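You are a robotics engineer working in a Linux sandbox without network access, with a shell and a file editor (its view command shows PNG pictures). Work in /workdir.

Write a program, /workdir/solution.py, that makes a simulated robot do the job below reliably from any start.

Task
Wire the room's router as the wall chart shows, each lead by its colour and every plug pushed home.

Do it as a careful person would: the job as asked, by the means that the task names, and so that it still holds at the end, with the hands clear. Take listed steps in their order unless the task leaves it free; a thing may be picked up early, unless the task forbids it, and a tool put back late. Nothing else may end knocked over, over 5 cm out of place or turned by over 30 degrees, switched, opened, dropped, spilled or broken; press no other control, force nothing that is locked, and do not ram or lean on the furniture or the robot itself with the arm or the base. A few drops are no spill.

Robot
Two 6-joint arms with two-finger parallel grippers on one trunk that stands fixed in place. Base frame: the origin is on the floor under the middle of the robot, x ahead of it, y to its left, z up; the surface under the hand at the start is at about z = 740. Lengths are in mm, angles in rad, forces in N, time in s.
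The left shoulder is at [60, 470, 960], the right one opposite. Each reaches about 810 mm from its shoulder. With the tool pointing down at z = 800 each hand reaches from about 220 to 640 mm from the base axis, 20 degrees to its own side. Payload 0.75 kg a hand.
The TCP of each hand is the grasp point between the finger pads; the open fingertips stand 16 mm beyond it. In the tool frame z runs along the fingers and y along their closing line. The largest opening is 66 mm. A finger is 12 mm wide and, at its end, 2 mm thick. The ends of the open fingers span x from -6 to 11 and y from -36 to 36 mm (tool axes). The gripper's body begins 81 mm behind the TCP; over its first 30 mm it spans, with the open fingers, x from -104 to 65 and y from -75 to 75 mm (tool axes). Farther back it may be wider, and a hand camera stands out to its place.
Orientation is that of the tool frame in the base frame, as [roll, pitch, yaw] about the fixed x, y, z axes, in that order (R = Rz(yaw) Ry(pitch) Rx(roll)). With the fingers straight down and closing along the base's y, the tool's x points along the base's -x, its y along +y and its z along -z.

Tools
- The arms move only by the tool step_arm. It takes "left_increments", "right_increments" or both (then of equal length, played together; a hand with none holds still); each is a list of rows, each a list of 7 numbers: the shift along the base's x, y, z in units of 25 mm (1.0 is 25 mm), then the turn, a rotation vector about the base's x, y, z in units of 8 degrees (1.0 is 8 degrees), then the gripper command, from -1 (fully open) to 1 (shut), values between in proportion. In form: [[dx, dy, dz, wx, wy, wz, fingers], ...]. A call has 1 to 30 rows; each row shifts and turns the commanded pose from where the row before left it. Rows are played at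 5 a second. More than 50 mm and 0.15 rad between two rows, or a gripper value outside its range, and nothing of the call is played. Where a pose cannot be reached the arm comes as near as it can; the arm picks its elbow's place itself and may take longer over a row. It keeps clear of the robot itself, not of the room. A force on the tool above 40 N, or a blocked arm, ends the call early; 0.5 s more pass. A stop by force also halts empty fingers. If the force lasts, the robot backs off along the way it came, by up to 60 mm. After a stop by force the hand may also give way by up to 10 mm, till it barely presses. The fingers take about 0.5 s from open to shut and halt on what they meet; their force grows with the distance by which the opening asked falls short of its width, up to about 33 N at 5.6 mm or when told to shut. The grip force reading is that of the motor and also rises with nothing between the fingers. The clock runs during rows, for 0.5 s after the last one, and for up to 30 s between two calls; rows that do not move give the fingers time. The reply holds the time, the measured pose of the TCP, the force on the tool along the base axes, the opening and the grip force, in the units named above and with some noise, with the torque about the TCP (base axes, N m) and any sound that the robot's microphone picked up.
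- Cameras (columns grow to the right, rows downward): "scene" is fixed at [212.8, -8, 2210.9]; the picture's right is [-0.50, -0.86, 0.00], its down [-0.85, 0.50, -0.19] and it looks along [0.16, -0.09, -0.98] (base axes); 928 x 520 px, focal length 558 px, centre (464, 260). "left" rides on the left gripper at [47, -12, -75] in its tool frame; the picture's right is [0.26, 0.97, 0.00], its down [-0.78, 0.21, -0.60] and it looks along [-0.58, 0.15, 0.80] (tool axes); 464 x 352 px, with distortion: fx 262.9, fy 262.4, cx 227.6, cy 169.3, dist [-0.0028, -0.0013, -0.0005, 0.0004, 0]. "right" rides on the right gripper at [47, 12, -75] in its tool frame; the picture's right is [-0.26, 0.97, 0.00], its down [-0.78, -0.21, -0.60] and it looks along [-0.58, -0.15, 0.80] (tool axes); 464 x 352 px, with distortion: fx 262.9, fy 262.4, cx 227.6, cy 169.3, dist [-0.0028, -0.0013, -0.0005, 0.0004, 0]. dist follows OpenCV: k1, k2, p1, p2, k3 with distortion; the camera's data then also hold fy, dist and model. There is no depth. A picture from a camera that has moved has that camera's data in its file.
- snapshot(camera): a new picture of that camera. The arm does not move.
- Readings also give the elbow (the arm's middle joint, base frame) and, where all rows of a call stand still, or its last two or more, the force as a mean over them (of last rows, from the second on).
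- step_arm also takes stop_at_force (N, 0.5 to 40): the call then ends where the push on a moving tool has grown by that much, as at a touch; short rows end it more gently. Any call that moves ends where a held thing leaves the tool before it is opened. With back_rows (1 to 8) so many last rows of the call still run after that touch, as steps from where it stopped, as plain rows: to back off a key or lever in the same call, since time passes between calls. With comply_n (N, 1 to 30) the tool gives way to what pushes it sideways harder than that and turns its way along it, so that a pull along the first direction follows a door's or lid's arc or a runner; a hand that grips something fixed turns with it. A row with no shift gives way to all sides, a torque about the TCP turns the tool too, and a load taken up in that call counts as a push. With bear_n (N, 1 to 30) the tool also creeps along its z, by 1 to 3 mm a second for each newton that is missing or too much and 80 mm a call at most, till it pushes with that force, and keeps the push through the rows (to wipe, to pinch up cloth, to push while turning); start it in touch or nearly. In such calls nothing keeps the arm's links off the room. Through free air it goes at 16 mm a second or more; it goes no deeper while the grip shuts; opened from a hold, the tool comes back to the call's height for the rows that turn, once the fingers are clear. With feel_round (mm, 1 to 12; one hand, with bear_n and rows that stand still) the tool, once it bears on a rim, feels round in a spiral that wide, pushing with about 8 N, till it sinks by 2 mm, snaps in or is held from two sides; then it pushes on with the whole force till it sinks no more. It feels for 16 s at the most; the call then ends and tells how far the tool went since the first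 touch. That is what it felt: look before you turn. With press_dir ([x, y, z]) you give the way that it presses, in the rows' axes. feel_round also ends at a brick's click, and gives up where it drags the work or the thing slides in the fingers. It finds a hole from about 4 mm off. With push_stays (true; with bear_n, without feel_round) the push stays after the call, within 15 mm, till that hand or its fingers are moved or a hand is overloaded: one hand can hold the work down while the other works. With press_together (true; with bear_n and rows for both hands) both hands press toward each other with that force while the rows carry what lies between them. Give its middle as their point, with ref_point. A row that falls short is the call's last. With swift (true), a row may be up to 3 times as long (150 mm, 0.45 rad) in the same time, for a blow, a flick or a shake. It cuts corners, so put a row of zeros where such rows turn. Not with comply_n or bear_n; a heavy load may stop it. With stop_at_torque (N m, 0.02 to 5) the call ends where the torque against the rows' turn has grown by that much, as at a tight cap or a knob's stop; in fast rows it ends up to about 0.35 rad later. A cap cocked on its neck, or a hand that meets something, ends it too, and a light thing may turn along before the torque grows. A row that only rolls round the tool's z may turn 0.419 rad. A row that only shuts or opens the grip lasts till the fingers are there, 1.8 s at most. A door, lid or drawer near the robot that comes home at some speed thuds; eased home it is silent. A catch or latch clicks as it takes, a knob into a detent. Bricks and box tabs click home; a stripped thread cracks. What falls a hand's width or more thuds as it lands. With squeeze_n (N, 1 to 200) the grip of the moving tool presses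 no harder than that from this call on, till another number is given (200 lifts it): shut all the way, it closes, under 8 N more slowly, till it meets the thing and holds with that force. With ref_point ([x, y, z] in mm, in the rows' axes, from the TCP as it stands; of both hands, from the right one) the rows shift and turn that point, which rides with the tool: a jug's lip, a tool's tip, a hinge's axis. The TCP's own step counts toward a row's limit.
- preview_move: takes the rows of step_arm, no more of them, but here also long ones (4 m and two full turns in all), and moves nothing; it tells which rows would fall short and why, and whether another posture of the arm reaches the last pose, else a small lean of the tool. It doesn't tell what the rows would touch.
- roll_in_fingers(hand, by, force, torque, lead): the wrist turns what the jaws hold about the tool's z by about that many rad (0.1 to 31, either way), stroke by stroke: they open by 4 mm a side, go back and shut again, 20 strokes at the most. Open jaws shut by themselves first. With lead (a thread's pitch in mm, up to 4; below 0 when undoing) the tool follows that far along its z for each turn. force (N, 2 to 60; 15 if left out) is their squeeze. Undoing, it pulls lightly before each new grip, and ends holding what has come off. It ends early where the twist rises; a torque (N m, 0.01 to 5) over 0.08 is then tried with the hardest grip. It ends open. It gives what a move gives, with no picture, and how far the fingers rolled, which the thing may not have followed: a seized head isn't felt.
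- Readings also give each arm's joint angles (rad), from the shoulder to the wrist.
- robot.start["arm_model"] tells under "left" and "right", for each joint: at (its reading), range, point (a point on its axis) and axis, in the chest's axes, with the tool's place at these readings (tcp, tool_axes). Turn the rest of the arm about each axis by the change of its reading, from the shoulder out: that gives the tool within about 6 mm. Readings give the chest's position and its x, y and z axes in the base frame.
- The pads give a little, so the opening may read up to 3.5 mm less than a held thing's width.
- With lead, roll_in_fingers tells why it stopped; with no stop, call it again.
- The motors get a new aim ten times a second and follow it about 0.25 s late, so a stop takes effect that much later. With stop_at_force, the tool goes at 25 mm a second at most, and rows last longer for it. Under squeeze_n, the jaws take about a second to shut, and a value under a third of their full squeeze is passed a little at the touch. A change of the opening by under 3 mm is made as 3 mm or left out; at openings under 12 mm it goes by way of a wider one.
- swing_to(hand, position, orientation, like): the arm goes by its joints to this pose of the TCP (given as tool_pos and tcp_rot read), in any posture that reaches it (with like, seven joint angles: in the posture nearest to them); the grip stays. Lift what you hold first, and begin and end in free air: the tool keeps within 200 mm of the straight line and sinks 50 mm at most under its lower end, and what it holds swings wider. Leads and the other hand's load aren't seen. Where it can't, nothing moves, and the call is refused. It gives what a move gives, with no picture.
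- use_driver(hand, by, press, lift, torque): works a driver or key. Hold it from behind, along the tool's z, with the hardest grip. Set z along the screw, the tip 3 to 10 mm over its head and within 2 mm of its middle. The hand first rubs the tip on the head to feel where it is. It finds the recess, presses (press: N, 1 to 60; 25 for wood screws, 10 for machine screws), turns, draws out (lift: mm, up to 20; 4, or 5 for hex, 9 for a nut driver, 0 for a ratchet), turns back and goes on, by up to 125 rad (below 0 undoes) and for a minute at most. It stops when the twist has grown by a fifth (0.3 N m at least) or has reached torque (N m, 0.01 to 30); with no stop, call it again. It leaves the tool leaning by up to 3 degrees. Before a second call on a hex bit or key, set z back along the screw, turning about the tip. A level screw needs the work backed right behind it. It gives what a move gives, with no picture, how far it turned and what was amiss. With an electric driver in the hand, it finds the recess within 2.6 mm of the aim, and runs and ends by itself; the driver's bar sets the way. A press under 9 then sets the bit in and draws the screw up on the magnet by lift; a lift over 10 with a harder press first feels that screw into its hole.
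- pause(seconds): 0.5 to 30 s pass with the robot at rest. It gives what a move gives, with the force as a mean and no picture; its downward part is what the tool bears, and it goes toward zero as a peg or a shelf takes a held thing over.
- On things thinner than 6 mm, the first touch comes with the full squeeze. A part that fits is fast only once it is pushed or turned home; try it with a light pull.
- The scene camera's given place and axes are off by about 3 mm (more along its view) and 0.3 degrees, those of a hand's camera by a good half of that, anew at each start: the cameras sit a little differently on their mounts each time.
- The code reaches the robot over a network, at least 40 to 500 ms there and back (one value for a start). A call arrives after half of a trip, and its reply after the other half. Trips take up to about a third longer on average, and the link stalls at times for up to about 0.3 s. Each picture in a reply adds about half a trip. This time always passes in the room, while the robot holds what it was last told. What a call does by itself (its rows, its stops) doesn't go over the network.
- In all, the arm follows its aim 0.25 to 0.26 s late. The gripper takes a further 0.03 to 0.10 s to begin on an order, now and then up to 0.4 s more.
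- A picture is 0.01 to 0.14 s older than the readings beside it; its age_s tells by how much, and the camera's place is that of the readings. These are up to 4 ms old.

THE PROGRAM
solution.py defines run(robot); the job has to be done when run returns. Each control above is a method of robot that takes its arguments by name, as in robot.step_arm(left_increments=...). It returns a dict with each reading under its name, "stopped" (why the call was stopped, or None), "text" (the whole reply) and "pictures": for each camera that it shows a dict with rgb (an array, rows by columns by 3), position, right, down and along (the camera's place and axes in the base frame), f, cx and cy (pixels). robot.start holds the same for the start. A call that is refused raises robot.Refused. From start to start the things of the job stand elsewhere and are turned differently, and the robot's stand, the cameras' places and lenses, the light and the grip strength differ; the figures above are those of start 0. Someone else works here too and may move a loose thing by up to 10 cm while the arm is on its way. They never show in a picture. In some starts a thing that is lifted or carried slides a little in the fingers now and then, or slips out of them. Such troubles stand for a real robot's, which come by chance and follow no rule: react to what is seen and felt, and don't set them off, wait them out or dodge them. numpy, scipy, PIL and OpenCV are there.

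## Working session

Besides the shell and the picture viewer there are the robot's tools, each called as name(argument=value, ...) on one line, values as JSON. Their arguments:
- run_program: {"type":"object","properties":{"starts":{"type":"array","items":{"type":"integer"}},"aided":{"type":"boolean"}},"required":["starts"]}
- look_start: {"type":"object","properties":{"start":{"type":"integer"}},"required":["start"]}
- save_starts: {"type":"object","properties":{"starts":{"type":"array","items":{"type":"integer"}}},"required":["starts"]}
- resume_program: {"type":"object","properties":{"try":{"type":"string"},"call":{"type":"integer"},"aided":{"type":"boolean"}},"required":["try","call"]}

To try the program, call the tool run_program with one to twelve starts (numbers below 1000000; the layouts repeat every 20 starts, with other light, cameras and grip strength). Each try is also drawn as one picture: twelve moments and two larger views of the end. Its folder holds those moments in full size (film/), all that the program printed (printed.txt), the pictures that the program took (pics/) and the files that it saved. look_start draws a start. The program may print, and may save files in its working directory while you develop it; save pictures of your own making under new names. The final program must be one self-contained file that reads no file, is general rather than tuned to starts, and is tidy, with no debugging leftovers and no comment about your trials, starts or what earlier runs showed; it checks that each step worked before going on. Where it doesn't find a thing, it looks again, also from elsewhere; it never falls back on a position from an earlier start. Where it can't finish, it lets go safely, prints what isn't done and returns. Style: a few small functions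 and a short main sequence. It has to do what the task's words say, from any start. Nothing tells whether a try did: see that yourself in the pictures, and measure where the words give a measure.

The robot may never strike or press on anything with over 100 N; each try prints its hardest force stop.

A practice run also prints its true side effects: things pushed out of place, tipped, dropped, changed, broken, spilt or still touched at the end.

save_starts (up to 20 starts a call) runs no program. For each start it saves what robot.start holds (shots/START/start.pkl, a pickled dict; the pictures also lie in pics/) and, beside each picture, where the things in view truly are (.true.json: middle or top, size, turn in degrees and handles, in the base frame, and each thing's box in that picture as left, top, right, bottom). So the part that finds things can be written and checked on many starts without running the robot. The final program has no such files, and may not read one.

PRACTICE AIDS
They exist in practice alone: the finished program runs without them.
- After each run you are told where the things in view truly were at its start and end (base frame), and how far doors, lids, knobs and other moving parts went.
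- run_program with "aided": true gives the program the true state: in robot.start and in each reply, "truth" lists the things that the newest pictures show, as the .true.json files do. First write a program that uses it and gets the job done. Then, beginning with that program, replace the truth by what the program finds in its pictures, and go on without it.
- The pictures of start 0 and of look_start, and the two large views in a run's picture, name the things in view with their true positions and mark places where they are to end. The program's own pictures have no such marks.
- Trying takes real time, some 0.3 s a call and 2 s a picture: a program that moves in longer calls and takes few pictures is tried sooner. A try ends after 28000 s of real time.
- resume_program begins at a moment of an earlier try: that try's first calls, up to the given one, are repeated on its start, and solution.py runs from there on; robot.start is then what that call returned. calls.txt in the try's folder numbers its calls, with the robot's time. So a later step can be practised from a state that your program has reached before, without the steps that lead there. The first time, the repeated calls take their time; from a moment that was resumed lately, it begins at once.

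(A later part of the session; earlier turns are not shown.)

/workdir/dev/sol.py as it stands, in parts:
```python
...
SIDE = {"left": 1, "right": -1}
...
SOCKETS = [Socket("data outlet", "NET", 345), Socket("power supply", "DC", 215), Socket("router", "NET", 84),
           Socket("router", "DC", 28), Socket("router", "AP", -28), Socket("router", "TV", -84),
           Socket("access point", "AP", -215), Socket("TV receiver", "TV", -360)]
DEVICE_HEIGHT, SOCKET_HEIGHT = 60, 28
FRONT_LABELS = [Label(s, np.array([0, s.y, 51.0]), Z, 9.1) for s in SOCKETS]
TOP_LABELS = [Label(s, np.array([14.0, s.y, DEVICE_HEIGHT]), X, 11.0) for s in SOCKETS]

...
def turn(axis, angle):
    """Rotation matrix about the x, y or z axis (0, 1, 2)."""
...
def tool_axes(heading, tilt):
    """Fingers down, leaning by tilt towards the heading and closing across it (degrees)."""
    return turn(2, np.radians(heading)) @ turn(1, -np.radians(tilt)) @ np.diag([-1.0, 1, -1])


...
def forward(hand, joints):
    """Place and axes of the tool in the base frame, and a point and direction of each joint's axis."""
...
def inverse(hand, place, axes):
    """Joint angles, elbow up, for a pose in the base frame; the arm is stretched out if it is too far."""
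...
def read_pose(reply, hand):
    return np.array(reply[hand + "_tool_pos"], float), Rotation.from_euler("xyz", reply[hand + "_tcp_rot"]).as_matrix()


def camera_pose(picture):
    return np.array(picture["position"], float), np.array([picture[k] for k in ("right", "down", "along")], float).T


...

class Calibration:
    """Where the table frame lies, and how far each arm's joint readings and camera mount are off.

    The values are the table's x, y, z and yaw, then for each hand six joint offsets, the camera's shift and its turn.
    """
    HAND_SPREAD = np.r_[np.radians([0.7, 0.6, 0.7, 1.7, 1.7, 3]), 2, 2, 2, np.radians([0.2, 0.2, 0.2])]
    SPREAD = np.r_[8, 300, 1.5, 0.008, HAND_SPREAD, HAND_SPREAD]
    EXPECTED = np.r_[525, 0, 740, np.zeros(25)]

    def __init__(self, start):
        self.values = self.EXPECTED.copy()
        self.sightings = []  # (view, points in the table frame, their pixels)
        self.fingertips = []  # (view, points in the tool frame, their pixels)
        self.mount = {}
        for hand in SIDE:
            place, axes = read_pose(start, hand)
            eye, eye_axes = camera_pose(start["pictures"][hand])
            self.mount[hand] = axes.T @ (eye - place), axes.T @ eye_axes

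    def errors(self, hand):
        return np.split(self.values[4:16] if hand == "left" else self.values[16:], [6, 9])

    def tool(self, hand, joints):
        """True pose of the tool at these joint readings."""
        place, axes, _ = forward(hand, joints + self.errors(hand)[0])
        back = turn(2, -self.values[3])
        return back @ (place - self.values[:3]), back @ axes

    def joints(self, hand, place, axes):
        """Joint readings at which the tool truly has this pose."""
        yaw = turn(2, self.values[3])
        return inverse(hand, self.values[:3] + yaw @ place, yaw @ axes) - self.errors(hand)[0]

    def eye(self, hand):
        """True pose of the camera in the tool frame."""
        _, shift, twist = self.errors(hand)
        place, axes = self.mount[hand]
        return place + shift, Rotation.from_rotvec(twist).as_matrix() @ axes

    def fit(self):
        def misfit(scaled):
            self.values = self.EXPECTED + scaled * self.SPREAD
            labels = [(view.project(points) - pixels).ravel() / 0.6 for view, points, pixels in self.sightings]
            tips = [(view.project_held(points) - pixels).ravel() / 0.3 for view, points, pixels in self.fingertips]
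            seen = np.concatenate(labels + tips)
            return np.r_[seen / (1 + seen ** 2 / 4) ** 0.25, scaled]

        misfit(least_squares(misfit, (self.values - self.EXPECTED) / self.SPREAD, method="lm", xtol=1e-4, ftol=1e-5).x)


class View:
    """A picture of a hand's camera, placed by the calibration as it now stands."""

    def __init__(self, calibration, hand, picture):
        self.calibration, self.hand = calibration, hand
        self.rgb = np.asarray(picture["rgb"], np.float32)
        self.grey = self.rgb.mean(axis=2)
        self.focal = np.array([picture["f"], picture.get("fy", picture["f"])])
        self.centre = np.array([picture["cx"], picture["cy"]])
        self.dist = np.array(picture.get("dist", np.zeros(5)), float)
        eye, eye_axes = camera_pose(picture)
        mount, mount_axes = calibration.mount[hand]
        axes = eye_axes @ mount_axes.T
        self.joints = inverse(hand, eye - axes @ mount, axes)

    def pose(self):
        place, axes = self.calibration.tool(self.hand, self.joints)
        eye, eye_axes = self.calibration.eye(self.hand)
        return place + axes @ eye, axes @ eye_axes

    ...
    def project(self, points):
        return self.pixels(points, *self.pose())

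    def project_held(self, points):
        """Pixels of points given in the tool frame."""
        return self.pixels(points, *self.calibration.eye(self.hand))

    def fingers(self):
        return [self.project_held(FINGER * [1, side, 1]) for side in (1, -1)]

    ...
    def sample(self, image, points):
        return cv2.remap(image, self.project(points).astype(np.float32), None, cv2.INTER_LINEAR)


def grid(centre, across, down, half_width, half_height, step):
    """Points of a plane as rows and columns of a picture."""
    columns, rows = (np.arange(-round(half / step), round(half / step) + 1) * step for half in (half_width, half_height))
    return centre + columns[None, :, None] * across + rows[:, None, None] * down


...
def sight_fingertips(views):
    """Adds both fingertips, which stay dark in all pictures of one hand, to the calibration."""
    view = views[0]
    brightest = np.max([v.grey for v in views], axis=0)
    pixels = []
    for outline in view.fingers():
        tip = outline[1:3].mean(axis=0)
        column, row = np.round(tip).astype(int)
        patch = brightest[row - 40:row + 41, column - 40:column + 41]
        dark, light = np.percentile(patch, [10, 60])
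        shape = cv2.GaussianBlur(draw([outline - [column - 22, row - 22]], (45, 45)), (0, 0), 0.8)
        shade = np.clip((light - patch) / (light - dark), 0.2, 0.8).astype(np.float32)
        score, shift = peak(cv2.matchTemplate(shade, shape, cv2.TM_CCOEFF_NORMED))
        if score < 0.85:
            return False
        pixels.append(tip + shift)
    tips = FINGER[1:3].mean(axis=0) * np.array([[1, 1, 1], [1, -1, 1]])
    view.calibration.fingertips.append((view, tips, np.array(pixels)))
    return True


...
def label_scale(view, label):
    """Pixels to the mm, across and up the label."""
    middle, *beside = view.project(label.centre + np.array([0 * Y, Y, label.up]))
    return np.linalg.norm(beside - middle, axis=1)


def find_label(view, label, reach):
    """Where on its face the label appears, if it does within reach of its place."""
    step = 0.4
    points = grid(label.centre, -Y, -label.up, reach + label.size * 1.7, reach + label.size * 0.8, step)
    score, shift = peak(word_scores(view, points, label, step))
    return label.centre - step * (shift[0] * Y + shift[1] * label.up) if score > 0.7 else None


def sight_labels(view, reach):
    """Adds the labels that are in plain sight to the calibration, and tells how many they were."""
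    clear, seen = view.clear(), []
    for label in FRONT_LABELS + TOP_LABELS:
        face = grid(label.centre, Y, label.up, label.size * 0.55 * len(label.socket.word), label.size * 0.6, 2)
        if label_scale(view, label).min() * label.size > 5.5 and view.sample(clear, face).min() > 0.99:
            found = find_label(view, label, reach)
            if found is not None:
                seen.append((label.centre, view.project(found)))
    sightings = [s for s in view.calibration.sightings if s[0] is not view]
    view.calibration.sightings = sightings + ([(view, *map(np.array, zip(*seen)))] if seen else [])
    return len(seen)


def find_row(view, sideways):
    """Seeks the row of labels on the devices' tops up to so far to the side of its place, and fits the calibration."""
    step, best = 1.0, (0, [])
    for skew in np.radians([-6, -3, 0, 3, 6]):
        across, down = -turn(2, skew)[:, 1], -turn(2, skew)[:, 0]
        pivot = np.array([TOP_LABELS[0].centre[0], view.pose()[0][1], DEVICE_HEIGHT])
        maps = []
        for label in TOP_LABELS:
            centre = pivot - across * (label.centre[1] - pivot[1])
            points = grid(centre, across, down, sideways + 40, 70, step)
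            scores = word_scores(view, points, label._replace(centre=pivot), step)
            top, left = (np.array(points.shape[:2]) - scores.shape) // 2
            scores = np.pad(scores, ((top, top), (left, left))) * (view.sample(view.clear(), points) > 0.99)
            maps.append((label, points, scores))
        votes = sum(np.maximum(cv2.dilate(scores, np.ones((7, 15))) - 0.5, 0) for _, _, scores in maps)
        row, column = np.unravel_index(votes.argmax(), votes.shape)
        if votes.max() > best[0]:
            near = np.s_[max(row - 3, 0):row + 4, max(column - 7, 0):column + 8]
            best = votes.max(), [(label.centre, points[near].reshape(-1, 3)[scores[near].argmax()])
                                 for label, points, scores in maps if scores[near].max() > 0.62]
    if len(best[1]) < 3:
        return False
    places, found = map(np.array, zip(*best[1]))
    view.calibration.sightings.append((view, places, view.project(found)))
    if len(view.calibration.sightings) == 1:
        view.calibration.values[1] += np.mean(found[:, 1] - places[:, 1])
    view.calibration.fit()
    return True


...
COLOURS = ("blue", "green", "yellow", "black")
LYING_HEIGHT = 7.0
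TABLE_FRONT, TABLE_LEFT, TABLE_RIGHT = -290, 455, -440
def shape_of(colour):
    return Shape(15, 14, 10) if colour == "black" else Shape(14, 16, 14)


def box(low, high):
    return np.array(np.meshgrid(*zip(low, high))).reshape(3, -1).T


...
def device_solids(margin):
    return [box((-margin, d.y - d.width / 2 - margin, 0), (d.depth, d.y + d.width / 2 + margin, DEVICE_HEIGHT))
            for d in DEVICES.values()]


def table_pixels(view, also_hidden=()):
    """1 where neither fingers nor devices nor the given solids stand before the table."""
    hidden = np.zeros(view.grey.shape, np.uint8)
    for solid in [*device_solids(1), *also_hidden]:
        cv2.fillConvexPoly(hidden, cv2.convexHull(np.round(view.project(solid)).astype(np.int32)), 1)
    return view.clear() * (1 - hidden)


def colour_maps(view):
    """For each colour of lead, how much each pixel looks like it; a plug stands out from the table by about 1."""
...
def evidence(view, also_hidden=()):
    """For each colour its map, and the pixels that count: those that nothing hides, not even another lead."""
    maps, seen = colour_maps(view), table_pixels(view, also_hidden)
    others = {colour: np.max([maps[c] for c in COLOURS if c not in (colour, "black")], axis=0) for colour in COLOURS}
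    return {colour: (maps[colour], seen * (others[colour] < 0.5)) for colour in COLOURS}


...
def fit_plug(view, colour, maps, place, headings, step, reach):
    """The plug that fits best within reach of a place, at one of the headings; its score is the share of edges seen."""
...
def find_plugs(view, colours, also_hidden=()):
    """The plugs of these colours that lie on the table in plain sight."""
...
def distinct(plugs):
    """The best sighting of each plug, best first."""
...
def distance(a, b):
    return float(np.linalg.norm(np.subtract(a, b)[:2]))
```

```bash
cd /workdir && cp src/p1.py dev/p1_old.py && cp dev/sol.py dev/sol_old.py && python - <<'E'
s=open('src/p1.py').read()
s=s.replace("DEVICE_HEIGHT, SOCKET_HEIGHT = 60, 28","DEVICE_HEIGHT, SOCKET_HEIGHT = 62.4, 28.0")
s=s.replace("np.array([0, s.y, 51.0]), Z, 9.1)","np.array([0, s.y, 51.6]), Z, 8.9)").replace("np.array([14.0, s.y, DEVICE_HEIGHT])","np.array([14.2, s.y, DEVICE_HEIGHT])")
a=s.index('class Calibration'); b=s.index('class View')
s=s[:a]+'''class Calibration:
    """Where the table frame lies for one arm, and how far its joint readings and its camera's mount are off."""
    EXPECTED = np.r_[525, 0, 740, np.zeros(12)]
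    SPREAD = np.r_[12, 300, 3, np.radians([1.2, 0.6, 0.7, 1.7, 1.7, 3]), 2, 2, 2, np.radians([0.25, 0.25, 0.25])]

    def __init__(self, hand, start):
        self.hand = hand
        self.values = self.EXPECTED.copy()
        self.origin, self.offsets, self.mount_shift, self.mount_turn = np.split(self.values, [3, 9, 12])
        self.sightings = {}  # for each viewpoint: the view, points in the table frame, their pixels
        self.fingertips = None  # a view, points in the tool frame, their pixels
        place, axes = read_pose(start, hand)
        eye, eye_axes = camera_pose(start["pictures"][hand])
        self.mount = axes.T @ (eye - place), axes.T @ eye_axes

    def tool(self, joints):
        """True pose of the tool at these joint readings."""
        place, axes, _ = forward(self.hand, joints + self.offsets)
        return place - self.origin, axes

    def joints(self, place, axes):
        """Joint readings at which the tool truly has this pose."""
        return inverse(self.hand, place + self.origin, axes) - self.offsets

    def eye(self):
        """True pose of the camera in the tool frame."""
        return self.mount[0] + self.mount_shift, cv2.Rodrigues(self.mount_turn)[0] @ self.mount[1]

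    def add(self, view, points, found):
        """Takes in that these points appear at the found places; a newer view from nearby replaces an older one."""
        cell = tuple(np.round(forward(self.hand, view.joints)[0] / 60))
        self.sightings[cell] = view, np.array(points), view.project(found)
        self.fit()

    def fit(self):
        def misfit(scaled):
            self.values[:] = self.EXPECTED + scaled * self.SPREAD
            tip_view, tips, tip_pixels = self.fingertips
            seen = [view.project(points) - pixels for view, points, pixels in self.sightings.values()]
            seen = np.concatenate(seen + [tip_view.project_held(tips) - tip_pixels]).ravel() / 0.4
            return np.r_[seen / (1 + seen ** 2 / 4) ** 0.25, scaled]

        misfit(least_squares(misfit, (self.values - self.EXPECTED) / self.SPREAD, method="lm", ftol=1e-4).x)


'''+s[b:]
s=s.replace('''    def __init__(self, calibration, hand, picture):
        self.calibration, self.hand = calibration, hand
''','''    def __init__(self, calibration, picture):
        self.calibration = calibration
''').replace("calibration.mount[hand]","calibration.mount").replace("self.joints = inverse(hand, eye","self.joints = inverse(calibration.hand, eye")
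s=s.replace("self.calibration.tool(self.hand, self.joints)","self.calibration.tool(self.joints)").replace("self.calibration.eye(self.hand)","self.calibration.eye()")
s=s.replace("    view.calibration.fingertips.append((view, tips, np.array(pixels)))\n","    view.calibration.fingertips = view, tips, np.array(pixels)\n    view.calibration.fit()\n")
a=s.index('def sight_labels'); b=s.index('def find_row')
s=s[:a]+'''def sight_labels(view):
    """Adds the labels that are in plain sight to the calibration, and tells how many they were."""
    clear, seen = view.clear(), []
    for label in FRONT_LABELS + TOP_LABELS:
        face = grid(label.centre, Y, label.up, label.size * 0.55 * len(label.socket.word), label.size * 0.6, 2)
        if label_scale(view, label).min() * label.size > 5 and view.sample(clear, face).min() > 0.99:
            found = find_label(view, label, 12)
            if found is not None:
                seen.append((label.centre, found))
    if seen:
        view.calibration.add(view, *zip(*seen))
    return len(seen)


'''+s[b:]
a=s.index("    places, found = map(np.array")
s=s[:a]+'''    view.calibration.add(view, *zip(*best[1]))
    return True
'''
s=s.replace('''def find_row(view, sideways):
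    """Seeks the row of labels on the devices' tops up to so far to the side of its place, and fits the calibration."""
    step, best = 1.0, (0, [])''','''def find_row(view):
    """Seeks the row of labels on the devices' tops, wherever it stands to the side, and fits the calibration."""
    step, best = 1.0, (0, [])''').replace("sideways + 40, 70","380, 70")
open('src/p1.py','w').write(s)
E
cat > src/p3.py <<'E'
# ---------------------------------------------------------------- moving

OPEN, NARROW = 66.0, 30.0
PAD = np.array([1.5, 0, 16.5])  # the middle of the fingers' ends, in the tool frame


class Setback(Exception):
    """A step did not work out; the table is looked over anew."""


class Arm:
    """One arm. Its joints are soft and stick, so the command has to lead the readings."""
    SLACK = np.array([0.003, 0.013, 0.008, 0.003, 0.004, 0.002])  # rad that a moving joint trails its command
    STIFFNESS = np.array([78, 350, 300, 62, 150, 12]) * 1000  # N mm / rad

    def __init__(self, robot, hand):
        self.robot, self.hand = robot, hand
        self.calibration = Calibration(hand, robot.start)
        self.joints = inverse(hand, *read_pose(robot.start, hand))
        self.lead = np.zeros(6)
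        self.opening = self.width = OPEN
        self.force = np.zeros(3)
        self.sounds = []

    def pose(self):
        return self.calibration.tool(self.joints)

    def reaches(self, place, axes):
        """Whether the pose can be had with the elbow and the wrist well bent."""
        _, _, elbow, roll, wrist, spin = self.calibration.joints(place, axes)
        return 0.42 < elbow < 2.45 and 0.33 < wrist < 2.0 and abs(roll) < 1.9 and abs(spin) < 2.7

    def send(self, change, pace=30, rest=1):
        """Changes the commanded joint angles, the tool going straight and at most so many mm a row."""
        aim = self.joints + self.lead
        (here, axes, _), (there, new_axes, _) = forward(self.hand, aim), forward(self.hand, aim + change)
        whole = np.r_[(there - here) / 25, Rotation.from_matrix(new_axes @ axes.T).as_rotvec(degrees=True) / 8]
        count = 1 + int(np.pi / 2 * max(np.linalg.norm(whole[:3]) * 25 / pace, np.linalg.norm(whole[3:]) / 0.9))
        shares = [*np.diff(-np.cos(np.linspace(0, np.pi, count + 1))) / 2, *[0] * rest]
        rows = [[*(whole * share).tolist(), 1 - 2 * self.opening / OPEN] for share in shares]
        self.lead = self.lead + change
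        for first in range(0, len(rows), 30):
            self.take(self.robot.step_arm(**{self.hand + "_increments": rows[first:first + 30]}))

    def take(self, reply):
        joints = inverse(self.hand, *read_pose(reply, self.hand))
        self.lead, self.joints = self.lead - (joints - self.joints), joints
        self.width, self.force = reply[self.hand + "_width"], np.array(reply[self.hand + "_ft_force"])
        self.sounds += [line for line in reply["text"].splitlines() if line.startswith("heard")]
        if reply["stopped"]:
            self.lead = np.zeros(6)
            raise Setback(f"the {self.hand} arm was stopped: {reply['stopped']}")

    def step_to(self, place, axes, pace=30):
        """One go at a pose, with each joint's slack taken up the way that it has to turn."""
        way = self.calibration.joints(place, axes) - self.joints
        lead = np.where(abs(way) > 5e-4, np.sign(way) * self.SLACK, self.lead)
        self.send(way + lead - self.lead, pace)

    def move(self, place, axes, pace=30, within=6.0):
        """Goes to a pose in free air."""
        for _ in range(3):
            self.step_to(place, axes, pace)
            self.lead = np.clip(self.lead, -self.SLACK, self.SLACK)
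            if np.linalg.norm(self.pose()[0] - place) < within:
                break

    def grip(self, opening):
        self.opening = opening
        self.send(np.zeros(6), rest=4)

    def picture(self):
        return View(self.calibration, self.robot.snapshot(camera=self.hand)["pictures"][self.hand])

    def look(self):
        """A picture with the fingers open; the labels in it refine the calibration."""
        view = self.picture()
        sight_labels(view)
        return view

    def yielding(self, point):
        """The change of command that presses a held point along x with 1 N, and that which moves it by 1 mm."""
        place, axes, hinges = forward(self.hand, self.joints + self.calibration.offsets)
        rates = np.array([np.r_[np.cross(axis, place + axes @ point - pivot), axis] for pivot, axis in hinges]).T
        return rates[0] / self.STIFFNESS, np.linalg.solve(rates, np.eye(6)[0]), rates[0] @ (rates[0] / self.STIFFNESS)
E
cat > src/p5.py <<'E'
# ---------------------------------------------------------------- handling a plug

Grasp = namedtuple("Grasp", "arm plug along tilt")  # along: from the middle of the plug's body towards its nose

CARRY_HEIGHT = 70


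def grasp_pose(place, heading, along, tilt):
    """Pose of the tool that holds a plug at this place; on the table its fingers end just above the top."""
    axes = tool_axes(heading, tilt)
    ends = place + along * turn(2, np.radians(heading))[:, 0] + (1.5 + 5.5 * np.sin(np.radians(tilt)) - LYING_HEIGHT) * Z
    return ends - axes @ PAD, axes


def watch_pose(place, heading, tilt):
    """Pose from which a plug shows between the open fingers."""
    return grasp_pose(place + 65 * Z, heading, -35, tilt)


def hand_points(opening):
    """Points on the fingers and the gripper's body, in the tool frame."""
    half = opening / 2
    slices = [(16.5 - h, -4 - 0.16 * h, 7 + 0.25 * h, half + 2 + 0.45 * h) for h in (0, 10, 20, 30, 40, 50)]
    slices += [(z, -22, 30, half + 50) for z in (-42, -60)] + [(-81, -104, 65, 75)]
    return np.array([[x, y, z] for z, front, back, side in slices for x in (front, back) for y in np.linspace(-side, side, 7)])


def clears_devices(place, axes):
    points = place + hand_points(NARROW) @ axes.T
    return not any(((points > solid.min(axis=0)) & (points < solid.max(axis=0) + 4 * Z)).all(axis=1).any()
                   for solid in device_solids(3))


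def feasible(grasp, spots):
    """Whether the arm can watch and take the plug, and then hold it at each of the spots with its nose ahead."""
    arm, plug, along, tilt = grasp
    take = grasp_pose(plug.place, plug.heading, along, tilt)
    poses = [take, watch_pose(plug.place, plug.heading, tilt)]
    poses += [grasp_pose(spot, 0, along, tilt) for spot in spots]
    return all(arm.reaches(*pose) for pose in poses) and clears_devices(*take)


def holds(arm, colour):
    return -3.5 < arm.width - shape_of(colour).width < 1


def pick(grasp, hidden):
    """Takes the plug; returns where the middle of its body then is in the tool frame."""
    arm, plug, along, tilt = grasp
    arm.move(*watch_pose(plug.place, plug.heading, tilt))
    view = arm.look()
    headings = plug.heading + np.arange(-12, 13, 1.5)
    plug = fit_plug(view, plug.colour, evidence(view, hidden)[plug.colour], plug.place, headings, 0.6, 14)
    if plug.score < 0.55:
        raise Setback(f"the {plug.colour} plug is no longer where it was")
    place, axes = grasp_pose(plug.place, plug.heading, along, tilt)
    arm.opening = NARROW
    arm.move(place + 24 * Z, axes, within=2)
    arm.move(place + 8 * Z, axes, pace=8, within=2)
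    arm.move(place, axes, pace=4, within=2)
    arm.grip(0)
    if along > -shape_of(plug.colour).half_length and not holds(arm, plug.colour):
        raise Setback(f"the fingers closed to {arm.width} mm instead of on the {plug.colour} plug")
    place, axes = arm.pose()
    return axes.T @ (plug.place - place) * [1, 0, 1]


def let_go(arm):
    """Opens the fingers and draws them off what they held."""
    arm.grip(max(arm.opening, NARROW))
    place, axes = arm.pose()
    arm.move(place + 30 * Z - 10 * axes[:, 2], axes, pace=15)
    arm.opening = OPEN
    arm.move(place + 70 * Z - 30 * axes[:, 2], axes)


def lay(grasp, spot):
    """Carries the held plug to a spot on the table and leaves it there with its nose ahead."""
    arm, _, along, tilt = grasp
    here, axes = arm.pose()
    place, new_axes = grasp_pose(spot, 0, along, tilt)
    arm.move(here + CARRY_HEIGHT * Z - 20 * axes[:, 2], axes, pace=20)
    arm.move(place + CARRY_HEIGHT * Z, new_axes, pace=20)
    arm.move(place + 10 * Z, new_axes, pace=15, within=4)
    arm.move(place + Z, new_axes, pace=4, within=3)
    let_go(arm)


def likeliest(misses):
    """The offset (y, z) from the aim at which the socket most likely takes the nose, after it missed at these."""
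    offsets = np.stack(np.meshgrid(*[np.arange(-6, 6.1, 0.25)] * 2, indexing="ij"), axis=-1)
    odds = (1 + ((offsets / [0.9, 1.4]) ** 2).sum(axis=-1) / 4) ** -3.0
    for miss in misses:
        odds *= np.where(abs(offsets - miss).max(axis=-1) < 0.9, 0.1, 1)
    return offsets.reshape(-1, 2)[cv2.GaussianBlur(odds, (0, 0), 3).argmax()]


def insert(grasp, body, socket):
    """Brings the held plug to the socket, feels for the opening and pushes the plug home."""
    arm, plug, _, tilt = grasp
    shape = shape_of(plug.colour)
    here, axes = arm.pose()
    nose = body + axes.T @ turn(2, np.radians(plug.heading))[:, 0] * (shape.half_length + shape.nose)
    level = tool_axes(0, tilt)
    mouth = np.array([0, socket.y, SOCKET_HEIGHT])
    arm.move(here + (SOCKET_HEIGHT - LYING_HEIGHT) * Z, axes, pace=10)
    arm.move(mouth - 30 * X - level @ nose, level, pace=10)
    arm.move(mouth - 18 * X - level @ nose, level, pace=5)
    label = FRONT_LABELS[SOCKETS.index(socket)]
    found = find_label(arm.picture(), label, 4)
    if found is not None:
        mouth[1] = found[1]
    misses = []
    while not poke(arm, nose, mouth + np.r_[0, likeliest(misses)], level):
        misses.append((held_place(arm, nose) - mouth)[1:])
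        arm.move(mouth - 16 * X - level @ nose, level, pace=8)
        if len(misses) == 8 or not holds(arm, plug.colour):
            raise Setback(f"the {plug.colour} plug does not find the {socket.word} socket of the {socket.device}")
    push_home(arm, nose, shape.nose)
    let_go(arm)


def held_place(arm, point):
    place, axes = arm.pose()
    return place + axes @ point


def poke(arm, nose, aim, axes):
    """Brings the nose up to the device at the aim and tells whether it slips in."""
    for gap in (10, 6, 3):
        arm.move(aim - gap * X - axes @ nose, axes, pace=3, within=np.inf)
    press, advance, give = arm.yielding(nose)
    arm.send(arm.calibration.joints(aim + X - axes @ nose, axes) - arm.joints, pace=2)
    depth, load = held_place(arm, nose)[0], 0
    for _ in range(5):
        arm.send(press * 2 / give)
        gain = held_place(arm, nose)[0] - depth
        arm.send(gain * (advance - press / give)) if False else None
        depth += gain
        if depth > 4:
            return True
    return False


def push_home(arm, nose, length):
    pass
E
```

```text
(no output)
```

```bash
cd /workdir && python - <<'E'
s=open('src/p5.py').read()
a=s.index('def insert(')
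s=s[:a]+'''def insert(grasp, body, socket):
    """Brings the held plug to the socket, feels for the opening and pushes the plug home."""
    arm, plug, _, tilt = grasp
    shape = shape_of(plug.colour)
    here, axes = arm.pose()
    nose = body + axes.T @ turn(2, np.radians(plug.heading))[:, 0] * (shape.half_length + shape.nose)
    level = tool_axes(0, tilt)
    mouth = np.array([0, socket.y, SOCKET_HEIGHT])
    arm.move(here + (SOCKET_HEIGHT - LYING_HEIGHT) * Z, axes, pace=10)
    arm.move(mouth - 30 * X - level @ nose, level, pace=10)
    arm.move(mouth - 18 * X - level @ nose, level, pace=5)
    found = find_label(arm.picture(), FRONT_LABELS[SOCKETS.index(socket)], 4)
    LOG("label", None if found is None else found - FRONT_LABELS[SOCKETS.index(socket)].centre, "body", body, "tilt", tilt)
    if found is not None:
        mouth[1] = found[1]
    misses = []
    while True:
        tried, entered = poke(arm, nose, mouth + np.r_[0, likeliest(misses)], level)
        LOG("poke", tried - mouth, entered, "depth", arm.held(nose)[0].round(1))
        if entered and push_home(arm, nose, shape.nose):
            return let_go(arm)
        misses.append((tried - mouth)[1:])
        arm.relax()
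        arm.move(mouth - 16 * X - level @ nose, level, pace=8)
        if len(misses) == 8 or not holds(arm, plug.colour):
            raise Setback(f"the {plug.colour} plug does not find the {socket.word} socket of the {socket.device}")


def poke(arm, nose, aim, axes):
    """Brings the nose gently up to the device; returns where it met the front and whether it slipped in."""
    for gap in (10, 6, 2.5):
        arm.move(aim - gap * X - axes @ nose, axes, pace=3, within=np.inf)
    tried = arm.held(nose)
    advance = arm.rates(nose)[1]
    for sent in (2, 4, 6, 8, 10):
        arm.send(2 * advance, rest=0)
        place = arm.held(nose)
        if place[0] < 1:
            tried = place
        if place[0] > 4 or sent - (place[0] + 2.5) > 4:
            break
    return tried, place[0] > 3


def push_home(arm, nose, length):
    """Pushes straight on, harder step by step, and tells whether the plug has snapped in all the way."""
    press, advance, give = arm.rates(nose)
    heard, depth, gain = len(arm.sounds), arm.held(nose)[0], 0
    for _ in range(25):
        arm.send(3 * press + gain * (advance - press / give), rest=0)
        gain = arm.held(nose)[0] - depth
        depth += gain
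        snapped = any("snap" in sound for sound in arm.sounds[heard:])
        LOG("   push", arm.held(nose), arm.force, arm.sounds[heard:], quiet=True)
        if -arm.force[0] > (26 if snapped else 33) and gain < 0.4:
            break
    LOG("pushed", arm.held(nose), arm.force, arm.sounds[heard:])
    arm.relax()
    return snapped and depth > length - 3.5
'''
open('src/p5.py','w').write(s)
s=open('src/p3.py').read()
a=s.index('    def yielding')
s=s[:a]+'''    def held(self, point):
        """Where a point of the tool frame is."""
        place, axes = self.pose()
        return place + axes @ point

    def rates(self, point):
        """Changes of command that press a held point along x with 1 N and that move it 1 mm; the mm in that 1 N."""
        place, axes, hinges = forward(self.hand, self.joints + self.calibration.offsets)
        motion = np.array([np.r_[np.cross(axis, place + axes @ point - pivot), axis] for pivot, axis in hinges]).T
        press = motion[0] / self.STIFFNESS
        return press, np.linalg.solve(motion, np.eye(6)[0]), motion[0] @ press

    def relax(self):
        """Takes the command back to where the arm is, so that it no longer presses."""
        self.send(-self.lead, pace=10)
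'''
open('src/p3.py','w').write(s)
E
cat > src/p6.py <<'E'
# ---------------------------------------------------------------- looking over the table

TABLE = grid(np.array([-125, (TABLE_LEFT + TABLE_RIGHT) / 2, 3.0]), Y, X, (TABLE_LEFT - TABLE_RIGHT) / 2, 165, 2)


def home_of(colour, socket):
    return np.array([-shape_of(colour).half_length, socket.y, SOCKET_HEIGHT])


def rest(arm):
    """Lifts the hand out of the way, to its own side."""
    place = np.array([360, 360 * SIDE[arm.hand], 960]) - arm.calibration.origin
    if np.linalg.norm(arm.pose()[0] - place) > 30:
        arm.move(place, tool_axes(0, 5), pace=40, within=20)


def find_bearings(arm, chart_views):
    """Looks at the devices from several places until the arm knows where it stands."""
    views = []
    for y, height in ((200, 1000), (60, 1000), (20, 940), (330, 980), (130, 920)):
        arm.move(np.array([400, y * SIDE[arm.hand], height]) - arm.calibration.origin, tool_axes(0, 30), pace=40)
        views.append(arm.picture())
        if len(views) > 1 and sight_fingertips(views) and any(find_row(view) for view in views[::-1]):
            break
    else:
        return False
    for view in views:
        sight_labels(view)
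    for wanted, tilt in ((80, 25), (300, 12)):
        socket = min(SOCKETS, key=lambda s: abs(s.y + arm.calibration.origin[1] - wanted * SIDE[arm.hand]))
        arm.move(np.array([-90, socket.y, 85]), tool_axes(0, tilt), pace=40)
        arm.look()
    return True


class Workplace:
    """The two arms, of which one works at a time, and what is known to be plugged in."""

    def __init__(self, robot):
        self.arms = {hand: Arm(robot, hand) for hand in SIDE}
        self.plugged = {}  # socket: colour

    def use(self, arm):
        for other in self.arms.values():
            if other is not arm:
                rest(other)
        return arm

    def side_of(self, y):
        """The arm on whose side of the robot this y lies."""
        return self.arms["left" if y + self.arms["left"].calibration.origin[1] > 0 else "right"]

    def hidden(self):
        """The bodies of the plugs that are home."""
        return [home_of(colour, socket) + box((-26, -11, -10), (16, 11, 10)) for socket, colour in self.plugged.items()]

    def survey(self, low, high, tilt=0):
        """Views of the table from y = low to high."""
        low, high = max(low, TABLE_RIGHT + 40), min(high, TABLE_LEFT - 40)
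        stops = np.linspace(low, high, 1 + int(np.ceil((high - low) / 125)))
        views = []
        for arm in sorted(self.arms.values(), key=lambda a: SIDE[a.hand] * a.pose()[0][1]):
            own = [y for y in stops if self.side_of(y) is arm]
            for y in sorted(own, key=lambda y: SIDE[arm.hand] * y):
                self.use(arm).move(np.array([-175 + 4 * tilt, y, 200]), tool_axes(0, tilt), pace=45, within=20)
                views.append(arm.look())
        return views


class Clutter:
    """How much of the table is taken up by each lead, as far as the views show it."""

    def __init__(self, views, hidden):
        total, seen = {colour: 0 for colour in COLOURS}, 0
        for view in views:
            visible = view.sample(table_pixels(view, hidden), TABLE)
            seen = seen + visible
            for colour, tint in colour_maps(view).items():
                tint = view.sample(tint, TABLE)
                if colour == "black":
                    tint = np.clip(cv2.morphologyEx(tint * visible, cv2.MORPH_TOPHAT, np.ones((11, 11))) * 3 - 1.2, 0, 1)
                total[colour] = total[colour] + tint * visible
        self.maps = {colour: total[colour] / np.maximum(seen, 0.5) for colour in COLOURS}
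        self.maps["black"] *= 1 - cv2.dilate(np.max([self.maps[c] for c in COLOURS if c != "black"], axis=0), None)
        self.unseen = (seen < 0.5).astype(np.float32)

    def share(self, but, place, heading, half_length, half_width):
        """The share of a rectangle that leads of other colours cover; what was not seen counts a little."""
        taken = np.max([self.maps[c] for c in COLOURS if c != but] + [0.1 * self.unseen], axis=0)
        along, across, _ = turn(2, np.radians(heading)).T
        cells = (grid(place, across, along, half_width, half_length, 2) - TABLE[0, 0])[..., 1::-1] / 2
        return float(cv2.remap(taken, cells.astype(np.float32), None, cv2.INTER_LINEAR).mean())


# ---------------------------------------------------------------- planning

SPAN = 320  # the farthest that the two plugs of a lead are laid apart
TILTS = (25, 20, 30, 15, 35, 40)


def staged(plug, socket):
    """Whether the plug lies before its socket so that it need hardly be carried."""
    return abs(plug.place[1] - socket.y) < 50 and -165 < plug.place[0] < -40 and abs(plug.heading) < 25


def grasps(arm, plug, clutter, alongs):
    """Ways to take the plug, those first whose fingers come down clear of other leads."""
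    nose = turn(2, np.radians(plug.heading))[:, 0]
    crowd = {a: clutter.share(plug.colour, plug.place + a * nose, plug.heading, 8, 18) for a in alongs}
    return [Grasp(arm, plug, along, tilt) for along in sorted(alongs, key=lambda a: crowd[a] + 0.01 * alongs.index(a))
            for tilt in TILTS]


def plan_insertion(place, ends, clutter):
    for plug, socket in ends:
        if plug and staged(plug, socket):
            home = home_of(plug.colour, socket)
            for grasp in grasps(place.side_of(socket.y), plug, clutter, (-3, -8, 2)):
                if feasible(grasp, [home - 40 * X, home]):
                    return grasp, socket
    return None


def plan_carry(place, colour, ends, clutter):
    """The grasp and the free spot that bring one plug nearest to its socket, without crossing or straining the lead."""
    def cost(spot, socket):
        arm = place.side_of(socket.y)
        beyond = SIDE[arm.hand] * (spot[1] + arm.calibration.origin[1]) < -35
        return abs(spot[1] - socket.y) + 0.3 * abs(spot[0] + 75) + 150 * beyond

    spots = [np.array([x, y, LYING_HEIGHT]) for x in range(-150, -59, 15) for y in range(TABLE_RIGHT + 50, TABLE_LEFT - 50, 8)]
    crowds = [clutter.share(colour, spot, 0, 32, 20) for spot in spots]
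    options = []
    for (plug, socket), (other, other_socket), side in zip(ends, ends[::-1], (1, -1)):
        if plug is None:
            continue
        anchor = other.place if other else home_of(colour, other_socket)
        now = cost(plug.place, socket) + 40
        for spot, crowd in zip(spots, crowds):
            strain = max(distance(spot, anchor) - SPAN, 0) + max(55 - side * (spot[1] - anchor[1]), 0)
            options.append((cost(spot, socket) + 1500 * crowd + 10 * strain - now, plug, spot))
    able = {}
    for _, plug, spot in sorted(options, key=lambda option: option[0]):
        for arm in place.arms.values():
            if (arm, id(plug)) not in able:
                ways = grasps(arm, plug, clutter, (-3, -8, 2)) + grasps(arm, plug, clutter, (-20, -32))
                able[arm, id(plug)] = [grasp for grasp in ways if feasible(grasp, [])]
            if SIDE[arm.hand] * (spot[1] + arm.calibration.origin[1]) > -50:
                for grasp in able[arm, id(plug)]:
                    if feasible(grasp, [spot, spot + CARRY_HEIGHT * Z]):
                        return grasp, spot
    return None


def locate(place, colour, sockets, around):
    """The lead's loose plugs paired with its sockets from left to right, and the clutter about them."""
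    free = [socket for socket in sockets if socket not in place.plugged]
    ys = around + [socket.y for socket in free]
    views, plugs = [], []
    searches = [(min(ys) - 15, max(ys) + 15, 0)] * bool(around) + [(TABLE_RIGHT, TABLE_LEFT, tilt) for tilt in (0, -15, 8)]
    for search in searches:
        new = place.survey(*search)
        views += new
        plugs = distinct(plugs + [plug for view in new for plug in find_plugs(view, [colour], place.hidden())])
        LOG("seen", len(new), [(p.place[:2].round(), p.heading, round(p.score, 2)) for p in plugs])
        if len(plugs) >= len(free) and plugs[len(free) - 1].score > 0.68:
            break
    if len(plugs) < len(free):
        raise Setback(f"a {colour} plug is not to be seen")
    loose = dict(zip(free, sorted(plugs[:len(free)], key=lambda plug: -plug.place[1])))
    return [(loose.get(socket), socket) for socket in sockets], Clutter(views, place.hidden())


def recover(arm):
    """Lays down whatever the hand holds, clear of the devices, and lifts the hand."""
    arm.relax()
    here, axes = arm.pose()
    if arm.opening == 0 and arm.width > 2:
        spot = np.array([min(here[0], -85), here[1], here[2]])
        arm.move(spot, axes, pace=10)
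        arm.move(np.r_[spot[:2], 5 - (axes @ PAD)[2]], axes, pace=8, within=3)
    if arm.opening < OPEN:
        let_go(arm)


def wire(place, colour, sockets):
    """Walks one lead over the table, a plug at a time, and plugs both its ends in."""
    around = []
    for _ in range(20):
        if all(socket in place.plugged for socket in sockets):
            return
        try:
            ends, clutter = locate(place, colour, sockets, around)
            around = [plug.place[1] for plug, _ in ends if plug]
            insertion = plan_insertion(place, ends, clutter)
            grasp, goal = insertion or plan_carry(place, colour, ends, clutter) or (None, None)
            if grasp is None:
                raise Setback(f"the {colour} lead lies out of reach")
            LOG(colour, grasp.arm.hand, grasp.plug.place, grasp.plug.heading, grasp.along, grasp.tilt, "->", goal)
            place.use(grasp.arm)
            body = pick(grasp, place.hidden())
            around.remove(grasp.plug.place[1])
            if insertion:
                insert(grasp, body, goal)
                place.plugged[goal] = colour
            else:
                around.append(goal[1])
                lay(grasp, goal)
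        except Setback as setback:
            print(setback)
            for arm in place.arms.values():
                recover(arm)


def run(robot):
    place = Workplace(robot)
    for arm in place.arms.values():
        if not find_bearings(place.use(arm), []):
            return print("not done: the devices were not found")
        LOG(arm.hand, arm.calibration.origin, np.degrees(arm.calibration.offsets), arm.calibration.mount_shift)
    for colour, a, b in (("blue", 0, 2), ("green", 4, 6), ("black", 1, 3), ("yellow", 5, 7)):
        wire(place, colour, [SOCKETS[a], SOCKETS[b]])
    for arm in place.arms.values():
        rest(arm)
E
cat > src/z_dev.py <<'E'
import pickle, traceback
np.set_printoptions(precision=1, suppress=True, linewidth=200, legacy="1.25")
_L = []; _T = []
def LOG(*a, quiet=False):
    line = f"[{_R.n} {_R.t:.0f}] " + " ".join(str(x) for x in a).replace("array", "")
    _T.append(line)
class _Proxy:
    n = 0; t = 0
    def __init__(s, robot): s.robot = robot; s.start = robot.start; s.Refused = robot.Refused
    def __getattr__(s, name):
        def call(**kw):
            r = getattr(s.robot, name)(**kw); s.n += 1; s.t = r.get("time", s.t)
            k = {a: b for a, b in r.items() if a != "pictures"}
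            if r.get("pictures"): k["pictures"] = {h: dict(p, rgb=cv2.imencode(".png", np.ascontiguousarray(p["rgb"]))[1] if 0 else None) for h, p in r["pictures"].items()}
            k["call"] = (name, kw); k["cal"] = {h: c.values.copy() for h, c in _C.items()}; _L.append(k)
            ex = [l for l in r["text"].split("\n") if not any(l.startswith(q) for q in ("left", "right", "time", "chest", "taken")) or "reach" in l]
            if ex: LOG("TEXT", ex)
            return r
        return call
_C = {}
_ci = Calibration.__init__
def _init(s, hand, start): _ci(s, hand, start); _C[hand] = s
Calibration.__init__ = _init
_print = print
def print(*a): LOG("PRINT", *a)
_run = run
def run(robot):
    global _R
    _R = _Proxy(robot)
    try: _run(_R)
    except Exception: LOG("EXC", traceback.format_exc())
    open("log.txt", "w").write("\n".join(_T) + "\n"); pickle.dump(_L, open("log.pkl", "wb"))
    _print("snaps", sum("pushed" in l and "snap" in l for l in _T), "pokes", sum("] poke" in l for l in _T), "prints", sum("PRINT" in l for l in _T), "exc", sum("EXC" in l for l in _T), "calls", _R.n)
E
cat > dev/build.sh <<'E'
#!/bin/sh
cd /workdir; python - <<'P'
import glob
s='\n\n'.join(open(f).read() for f in sorted(glob.glob('src/p*.py')))
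open('dev/sol.py','w').write(s+'\ndef LOG(*a,**k): pass\n')
open('solution.py','w').write(s+'\n\n'+open('src/z_dev.py').read())
P
python -c "import sys; sys.path.insert(0,'/workdir'); import solution"
E
dev/build.sh
```

```text
(no output)
```

run_program(starts=[0], aided=true)

```text
start 0: the program ran to its end; ended at 3183 s after 1922 calls; force stops 0; side effects: none; picture: runs/011_start0/film.png
truly, at the start (base frame, mm): blue lead middle [310.0, -274.0, 744.0]; blue plug middle [447.0, -223.0, 747.0], turned -88.0 degrees; blue plug middle [419.0, -339.0, 747.0], turned -92.0 degrees; black lead middle [329.0, -70.0, 743.0]; black plug middle [457.0, -27.0, 747.0], turned -98.0 degrees; black plug middle [441.0, -146.0, 747.0], turned -98.0 degrees; green lead middle [362.0, 180.0, 743.0]; green plug middle [492.0, 225.0, 747.0], turned -97.0 degrees; green plug middle [478.0, 106.0, 747.0], turned -97.0 degrees; yellow lead middle [282.0, -398.0, 744.0]; yellow plug middle [405.0, -387.0, 747.0], turned -116.0 degrees; yellow plug middle [388.0, -503.0, 747.0], turned -115.0 degrees
truly, at the end (base frame, mm): blue lead middle [371.0, -113.0, 751.0]; blue plug middle [407.0, 12.0, 747.0], turned -39.0 degrees; blue plug middle [511.0, -81.0, 768.0], turned -89.0 degrees; black lead middle [326.0, -87.0, 743.0]; black plug middle [460.0, -26.0, 747.0], turned -88.0 degrees; black plug middle [436.0, -146.0, 747.0], turned -88.0 degrees; green lead middle [368.0, -182.0, 754.0]; green plug middle [437.0, -216.0, 749.0], turned -134.0 degrees; green plug middle [482.0, -304.0, 747.0], turned -124.0 degrees; yellow lead middle [386.0, -247.0, 750.0]; yellow plug middle [511.0, -249.0, 768.0], turned -90.0 degrees; yellow plug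 middle [468.0, -351.0, 747.0], turned -108.0 degrees
snaps 2 pokes 16 prints 20 exc 0 calls 1922
```

```bash
cd /workdir; grep -v '   push' runs/011_start0/log.txt | cut -c1-190 | head -90
```

```text
[10 13] left [ 521.8 -165.   738.3] [-0.2  0.2 -0.1  0.6  1.7  1.3] [ 1.  -0.3  1.3]
[20 28] right [ 515.8 -164.4  739.3] [ 0.  -0.3  0.5  0.7  2.5 -3.4] [ 1.2  0.6 -1.2]
[37 49] seen 8 [(([-80., -58.]), 2, 0.91), (([-107., -174.]), -2, 0.9)]
[37 49] blue right [-80.  -58.2   7. ] 2 -3 20 -> [-150.  138.    7.]
[64 92] seen 6 [(([-149.,  132.]), 38, 0.89), (([-104., -179.]), -30, 0.87)]
[64 92] blue right [-103.6 -179.1    7. ] -30 2 25 -> [-75.  74.   7.]
[94 143] seen 4 [(([-150.,  129.]), 34, 0.9), (([-71.,  75.]), 26, 0.89)]
[94 143] blue right [-149.6  128.6    7. ] 34 -8 25 -> [-75. 210.   7.]
[123 193] seen 4 [(([-76., 206.]), 22, 0.9), (([-61.,  69.]), 38, 0.9)]
[123 193] blue left [-75.6 206.3   7. ] 22 -3 25 -> [-75. 346.   7.]
[151 243] seen 4 [(([-76., 349.]), 40, 0.89), (([-50.,  57.]), -14, 0.89)]
[151 243] blue right [-50.4  56.8   7. ] -14 -3 25 -> Socket(device='router', word='NET', y=84)
[165 269] label [0.  0.5 0.1] body [-4.7  0.  13.9] tilt 25
[173 278] poke [-0.   1.4 -0.1] False depth 1.6
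[183 290] poke [-1.5  0.2  0.1] True depth 3.6
[189 295] TEXT ['heard: snap']
[191 296] pushed [15.1 83.3 27.8] [-27.5  -7.2   4.9] ['heard: snap']
[200 312] seen 2 [(([-77., 346.]), 42, 0.84)]
[200 312] blue left [-76.7 346.    7. ] 42 -3 25 -> [-75. 346.   7.]
[219 344] seen 2 [(([-77., 348.]), 38, 0.87)]
[219 344] blue left [-76.7 347.6   7. ] 38 -3 25 -> [-75. 346.   7.]
[239 376] seen 2 [(([-76., 348.]), 38, 0.86)]
[239 376] blue left [-76.1 347.7   7. ] 38 -3 25 -> [-75. 346.   7.]
[257 406] seen 2 [(([-76., 347.]), 36, 0.87)]
[257 406] blue left [-76.3 347.4   7. ] 36 -3 25 -> [-75. 346.   7.]
[275 435] seen 2 [(([-77., 347.]), 36, 0.87)]
[275 435] blue left [-77.2 346.9   7. ] 36 -3 25 -> [-75. 346.   7.]
[293 465] seen 2 [(([-76., 346.]), 36, 0.86)]
[293 465] blue left [-75.7 346.1   7. ] 36 -3 25 -> [-75. 346.   7.]
[311 495] seen 2 [(([-75., 346.]), 34, 0.87)]
[311 495] blue left [-75.4 346.1   7. ] 34 -3 25 -> [-75. 346.   7.]
[331 527] seen 2 [(([-74., 347.]), 34, 0.86)]
[331 527] blue left [-74.1 346.8   7. ] 34 -3 25 -> [-75. 346.   7.]
[349 557] seen 2 [(([-76., 347.]), 36, 0.86)]
[349 557] blue left [-75.9 347.4   7. ] 36 -3 25 -> [-75. 346.   7.]
[370 591] seen 2 [(([-74., 345.]), 34, 0.86)]
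[370 591] blue left [-73.9 345.2   7. ] 34 -3 25 -> [-75. 346.   7.]
[389 622] seen 2 [(([-76., 345.]), 34, 0.86)]
[389 622] blue left [-76.  345.3   7. ] 34 -3 25 -> [-75. 346.   7.]
[408 653] seen 2 [(([-72., 344.]), 34, 0.87)]
[408 653] blue left [-72.4 344.4   7. ] 34 -3 25 -> [-75. 346.   7.]
[425 682] seen 2 [(([-73., 346.]), 34, 0.86)]
[425 682] blue left [-73.2 345.6   7. ] 34 -3 25 -> [-75. 346.   7.]
[443 711] seen 2 [(([-72., 347.]), 36, 0.86)]
[443 711] blue left [-72.2 346.9   7. ] 36 -3 25 -> [-75. 346.   7.]
[462 742] seen 2 [(([-75., 347.]), 34, 0.87)]
[462 742] blue left [-74.7 347.2   7. ] 34 -3 25 -> [-75. 346.   7.]
[495 793] seen 8 [(([-49., 271.]), -6, 0.9), (([-34., 390.]), -8, 0.9)]
[495 793] green left [-49.1 270.9   7. ] -6 -3 25 -> [-75. 178.   7.]
[527 841] seen 7 [(([-75., 179.]), -10, 0.91), (([-33., 387.]), 10, 0.9)]
[527 841] green left [-32.7 387.5   7. ] 10 -3 25 -> [-75. 234.   7.]
[555 890] seen 5 [(([-75., 235.]), -28, 0.89), (([-73., 179.]), -16, 0.69)]
[555 890] green right [-73.2 179.4   7. ] -16 -3 35 -> [-75. -78.   7.]
[585 942] seen 5 [(([-71., -85.]), -38, 0.89), (([-57., 224.]), 28, 0.86)]
[585 942] green right [-57.3 223.5   7. ] 28 -3 25 -> [-75. -30.   7.]
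[613 994] seen 3 [(([-80., -32.]), -56, 0.89), (([-69., -77.]), -48, 0.88)]
[613 994] green right [-68.7 -76.9   7. ] -48 2 15 -> [ -60. -182.    7.]
[636 1036] seen 3 [(([ -44., -184.]), -46, 0.88), (([-46., -40.]), -40, 0.88)]
[636 1036] green right [-46.3 -40.5   7. ] -40 -3 25 -> [-75. -30.   7.]
[662 1078] seen 3 [(([ -48., -169.]), -48, 0.87), (([-70., -34.]), -38, 0.87)]
[662 1078] green right [ -47.5 -169.5    7. ] -48 2 15 -> [ -60. -182.    7.]
[683 1118] seen 3 [(([-47., -29.]), -34, 0.9), (([ -44., -188.]), -46, 0.87)]
[683 1118] green right [-46.7 -29.    7. ] -34 -3 25 -> [-75. -30.   7.]
[707 1159] seen 3 [(([-72., -37.]), -42, 0.89), (([ -46., -182.]), -48, 0.88)]
[707 1159] green right [-71.7 -37.4   7. ] -42 -3 25 -> [-75. -30.   7.]
[731 1200] seen 3 [(([-71., -37.]), -40, 0.88), (([ -46., -180.]), -48, 0.88)]
[731 1200] green right [ -46. -180.    7.] -48 2 15 -> [ -60. -182.    7.]
[752 1236] seen 3 [(([-50., -30.]), -32, 0.91), (([ -46., -188.]), -46, 0.87)]
[752 1236] green right [-49.5 -29.6   7. ] -32 -3 25 -> [-75. -30.   7.]
[775 1275] seen 3 [(([-70., -29.]), -34, 0.89), (([ -46., -168.]), -46, 0.87)]
[775 1275] green right [ -45.8 -168.2    7. ] -46 2 15 -> [ -60. -182.    7.]
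[799 1315] seen 3 [(([-45., -22.]), -28, 0.91), (([ -41., -185.]), -42, 0.88)]
[799 1315] green right [-44.9 -21.6   7. ] -28 -3 25 -> [-75. -30.   7.]
[822 1352] seen 3 [(([-68., -30.]), -32, 0.89), (([ -47., -178.]), -44, 0.88)]
[822 1352] green right [ -47.5 -178.1    7. ] -44 2 15 -> [ -60. -182.    7.]
[842 1388] seen 3 [(([-52., -23.]), -30, 0.91), (([ -45., -187.]), -42, 0.88)]
[842 1388] green right [-51.6 -22.6   7. ] -30 -3 25 -> [-75. -30.   7.]
[865 1427] seen 3 [(([-70., -31.]), -38, 0.89), (([ -46., -183.]), -44, 0.88)]
[865 1427] green right [ -45.7 -182.6    7. ] -44 2 15 -> [ -60. -182.    7.]
[884 1460] seen 3 [(([-51., -23.]), -28, 0.91), (([ -42., -185.]), -40, 0.88)]
[884 1460] green right [-50.5 -23.2   7. ] -28 -3 25 -> [-75. -30.   7.]
[908 1501] seen 3 [(([-70., -30.]), -30, 0.9), (([ -44., -176.]), -40, 0.88)]
[908 1501] green right [ -44.3 -176.1    7. ] -40 2 15 -> [ -60. -182.    7.]
[931 1541] seen 3 [(([-51., -22.]), -26, 0.91), (([ -44., -187.]), -40, 0.88)]
[931 1541] green right [-51.1 -21.7   7. ] -26 -3 25 -> [-75. -30.   7.]
[956 1582] seen 3 [(([-68., -30.]), -30, 0.9), (([ -47., -180.]), -42, 0.88)]
[956 1582] green right [ -46.8 -180.3    7. ] -42 2 15 -> [ -60. -182.    7.]
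[989 1635] seen 8 [(([-67., 137.]), -2, 0.92), (([-81.,  27.]), -4, 0.61), (([-94., 135.]), -10, 0.6), (([-123.,   20.]), -6, 0.52), (([-151.,   33.]), 8, 0.51), (([-118.,  136.]), -176, 0.5
[1007 1664] seen 8 [(([-67., 137.]), -2, 0.92), (([-81.,  26.]), -2, 0.69), (([-125.,  136.]), -176, 0.66), (([-94., 135.]), -10, 0.6), (([-185.,  158.]), 160, 0.56), (([-241.,  138.]), -156
[1007 1664] black right [-81.   26.1   7. ] -2 2 25 -> Socket(device='router', word='DC', y=28)
```

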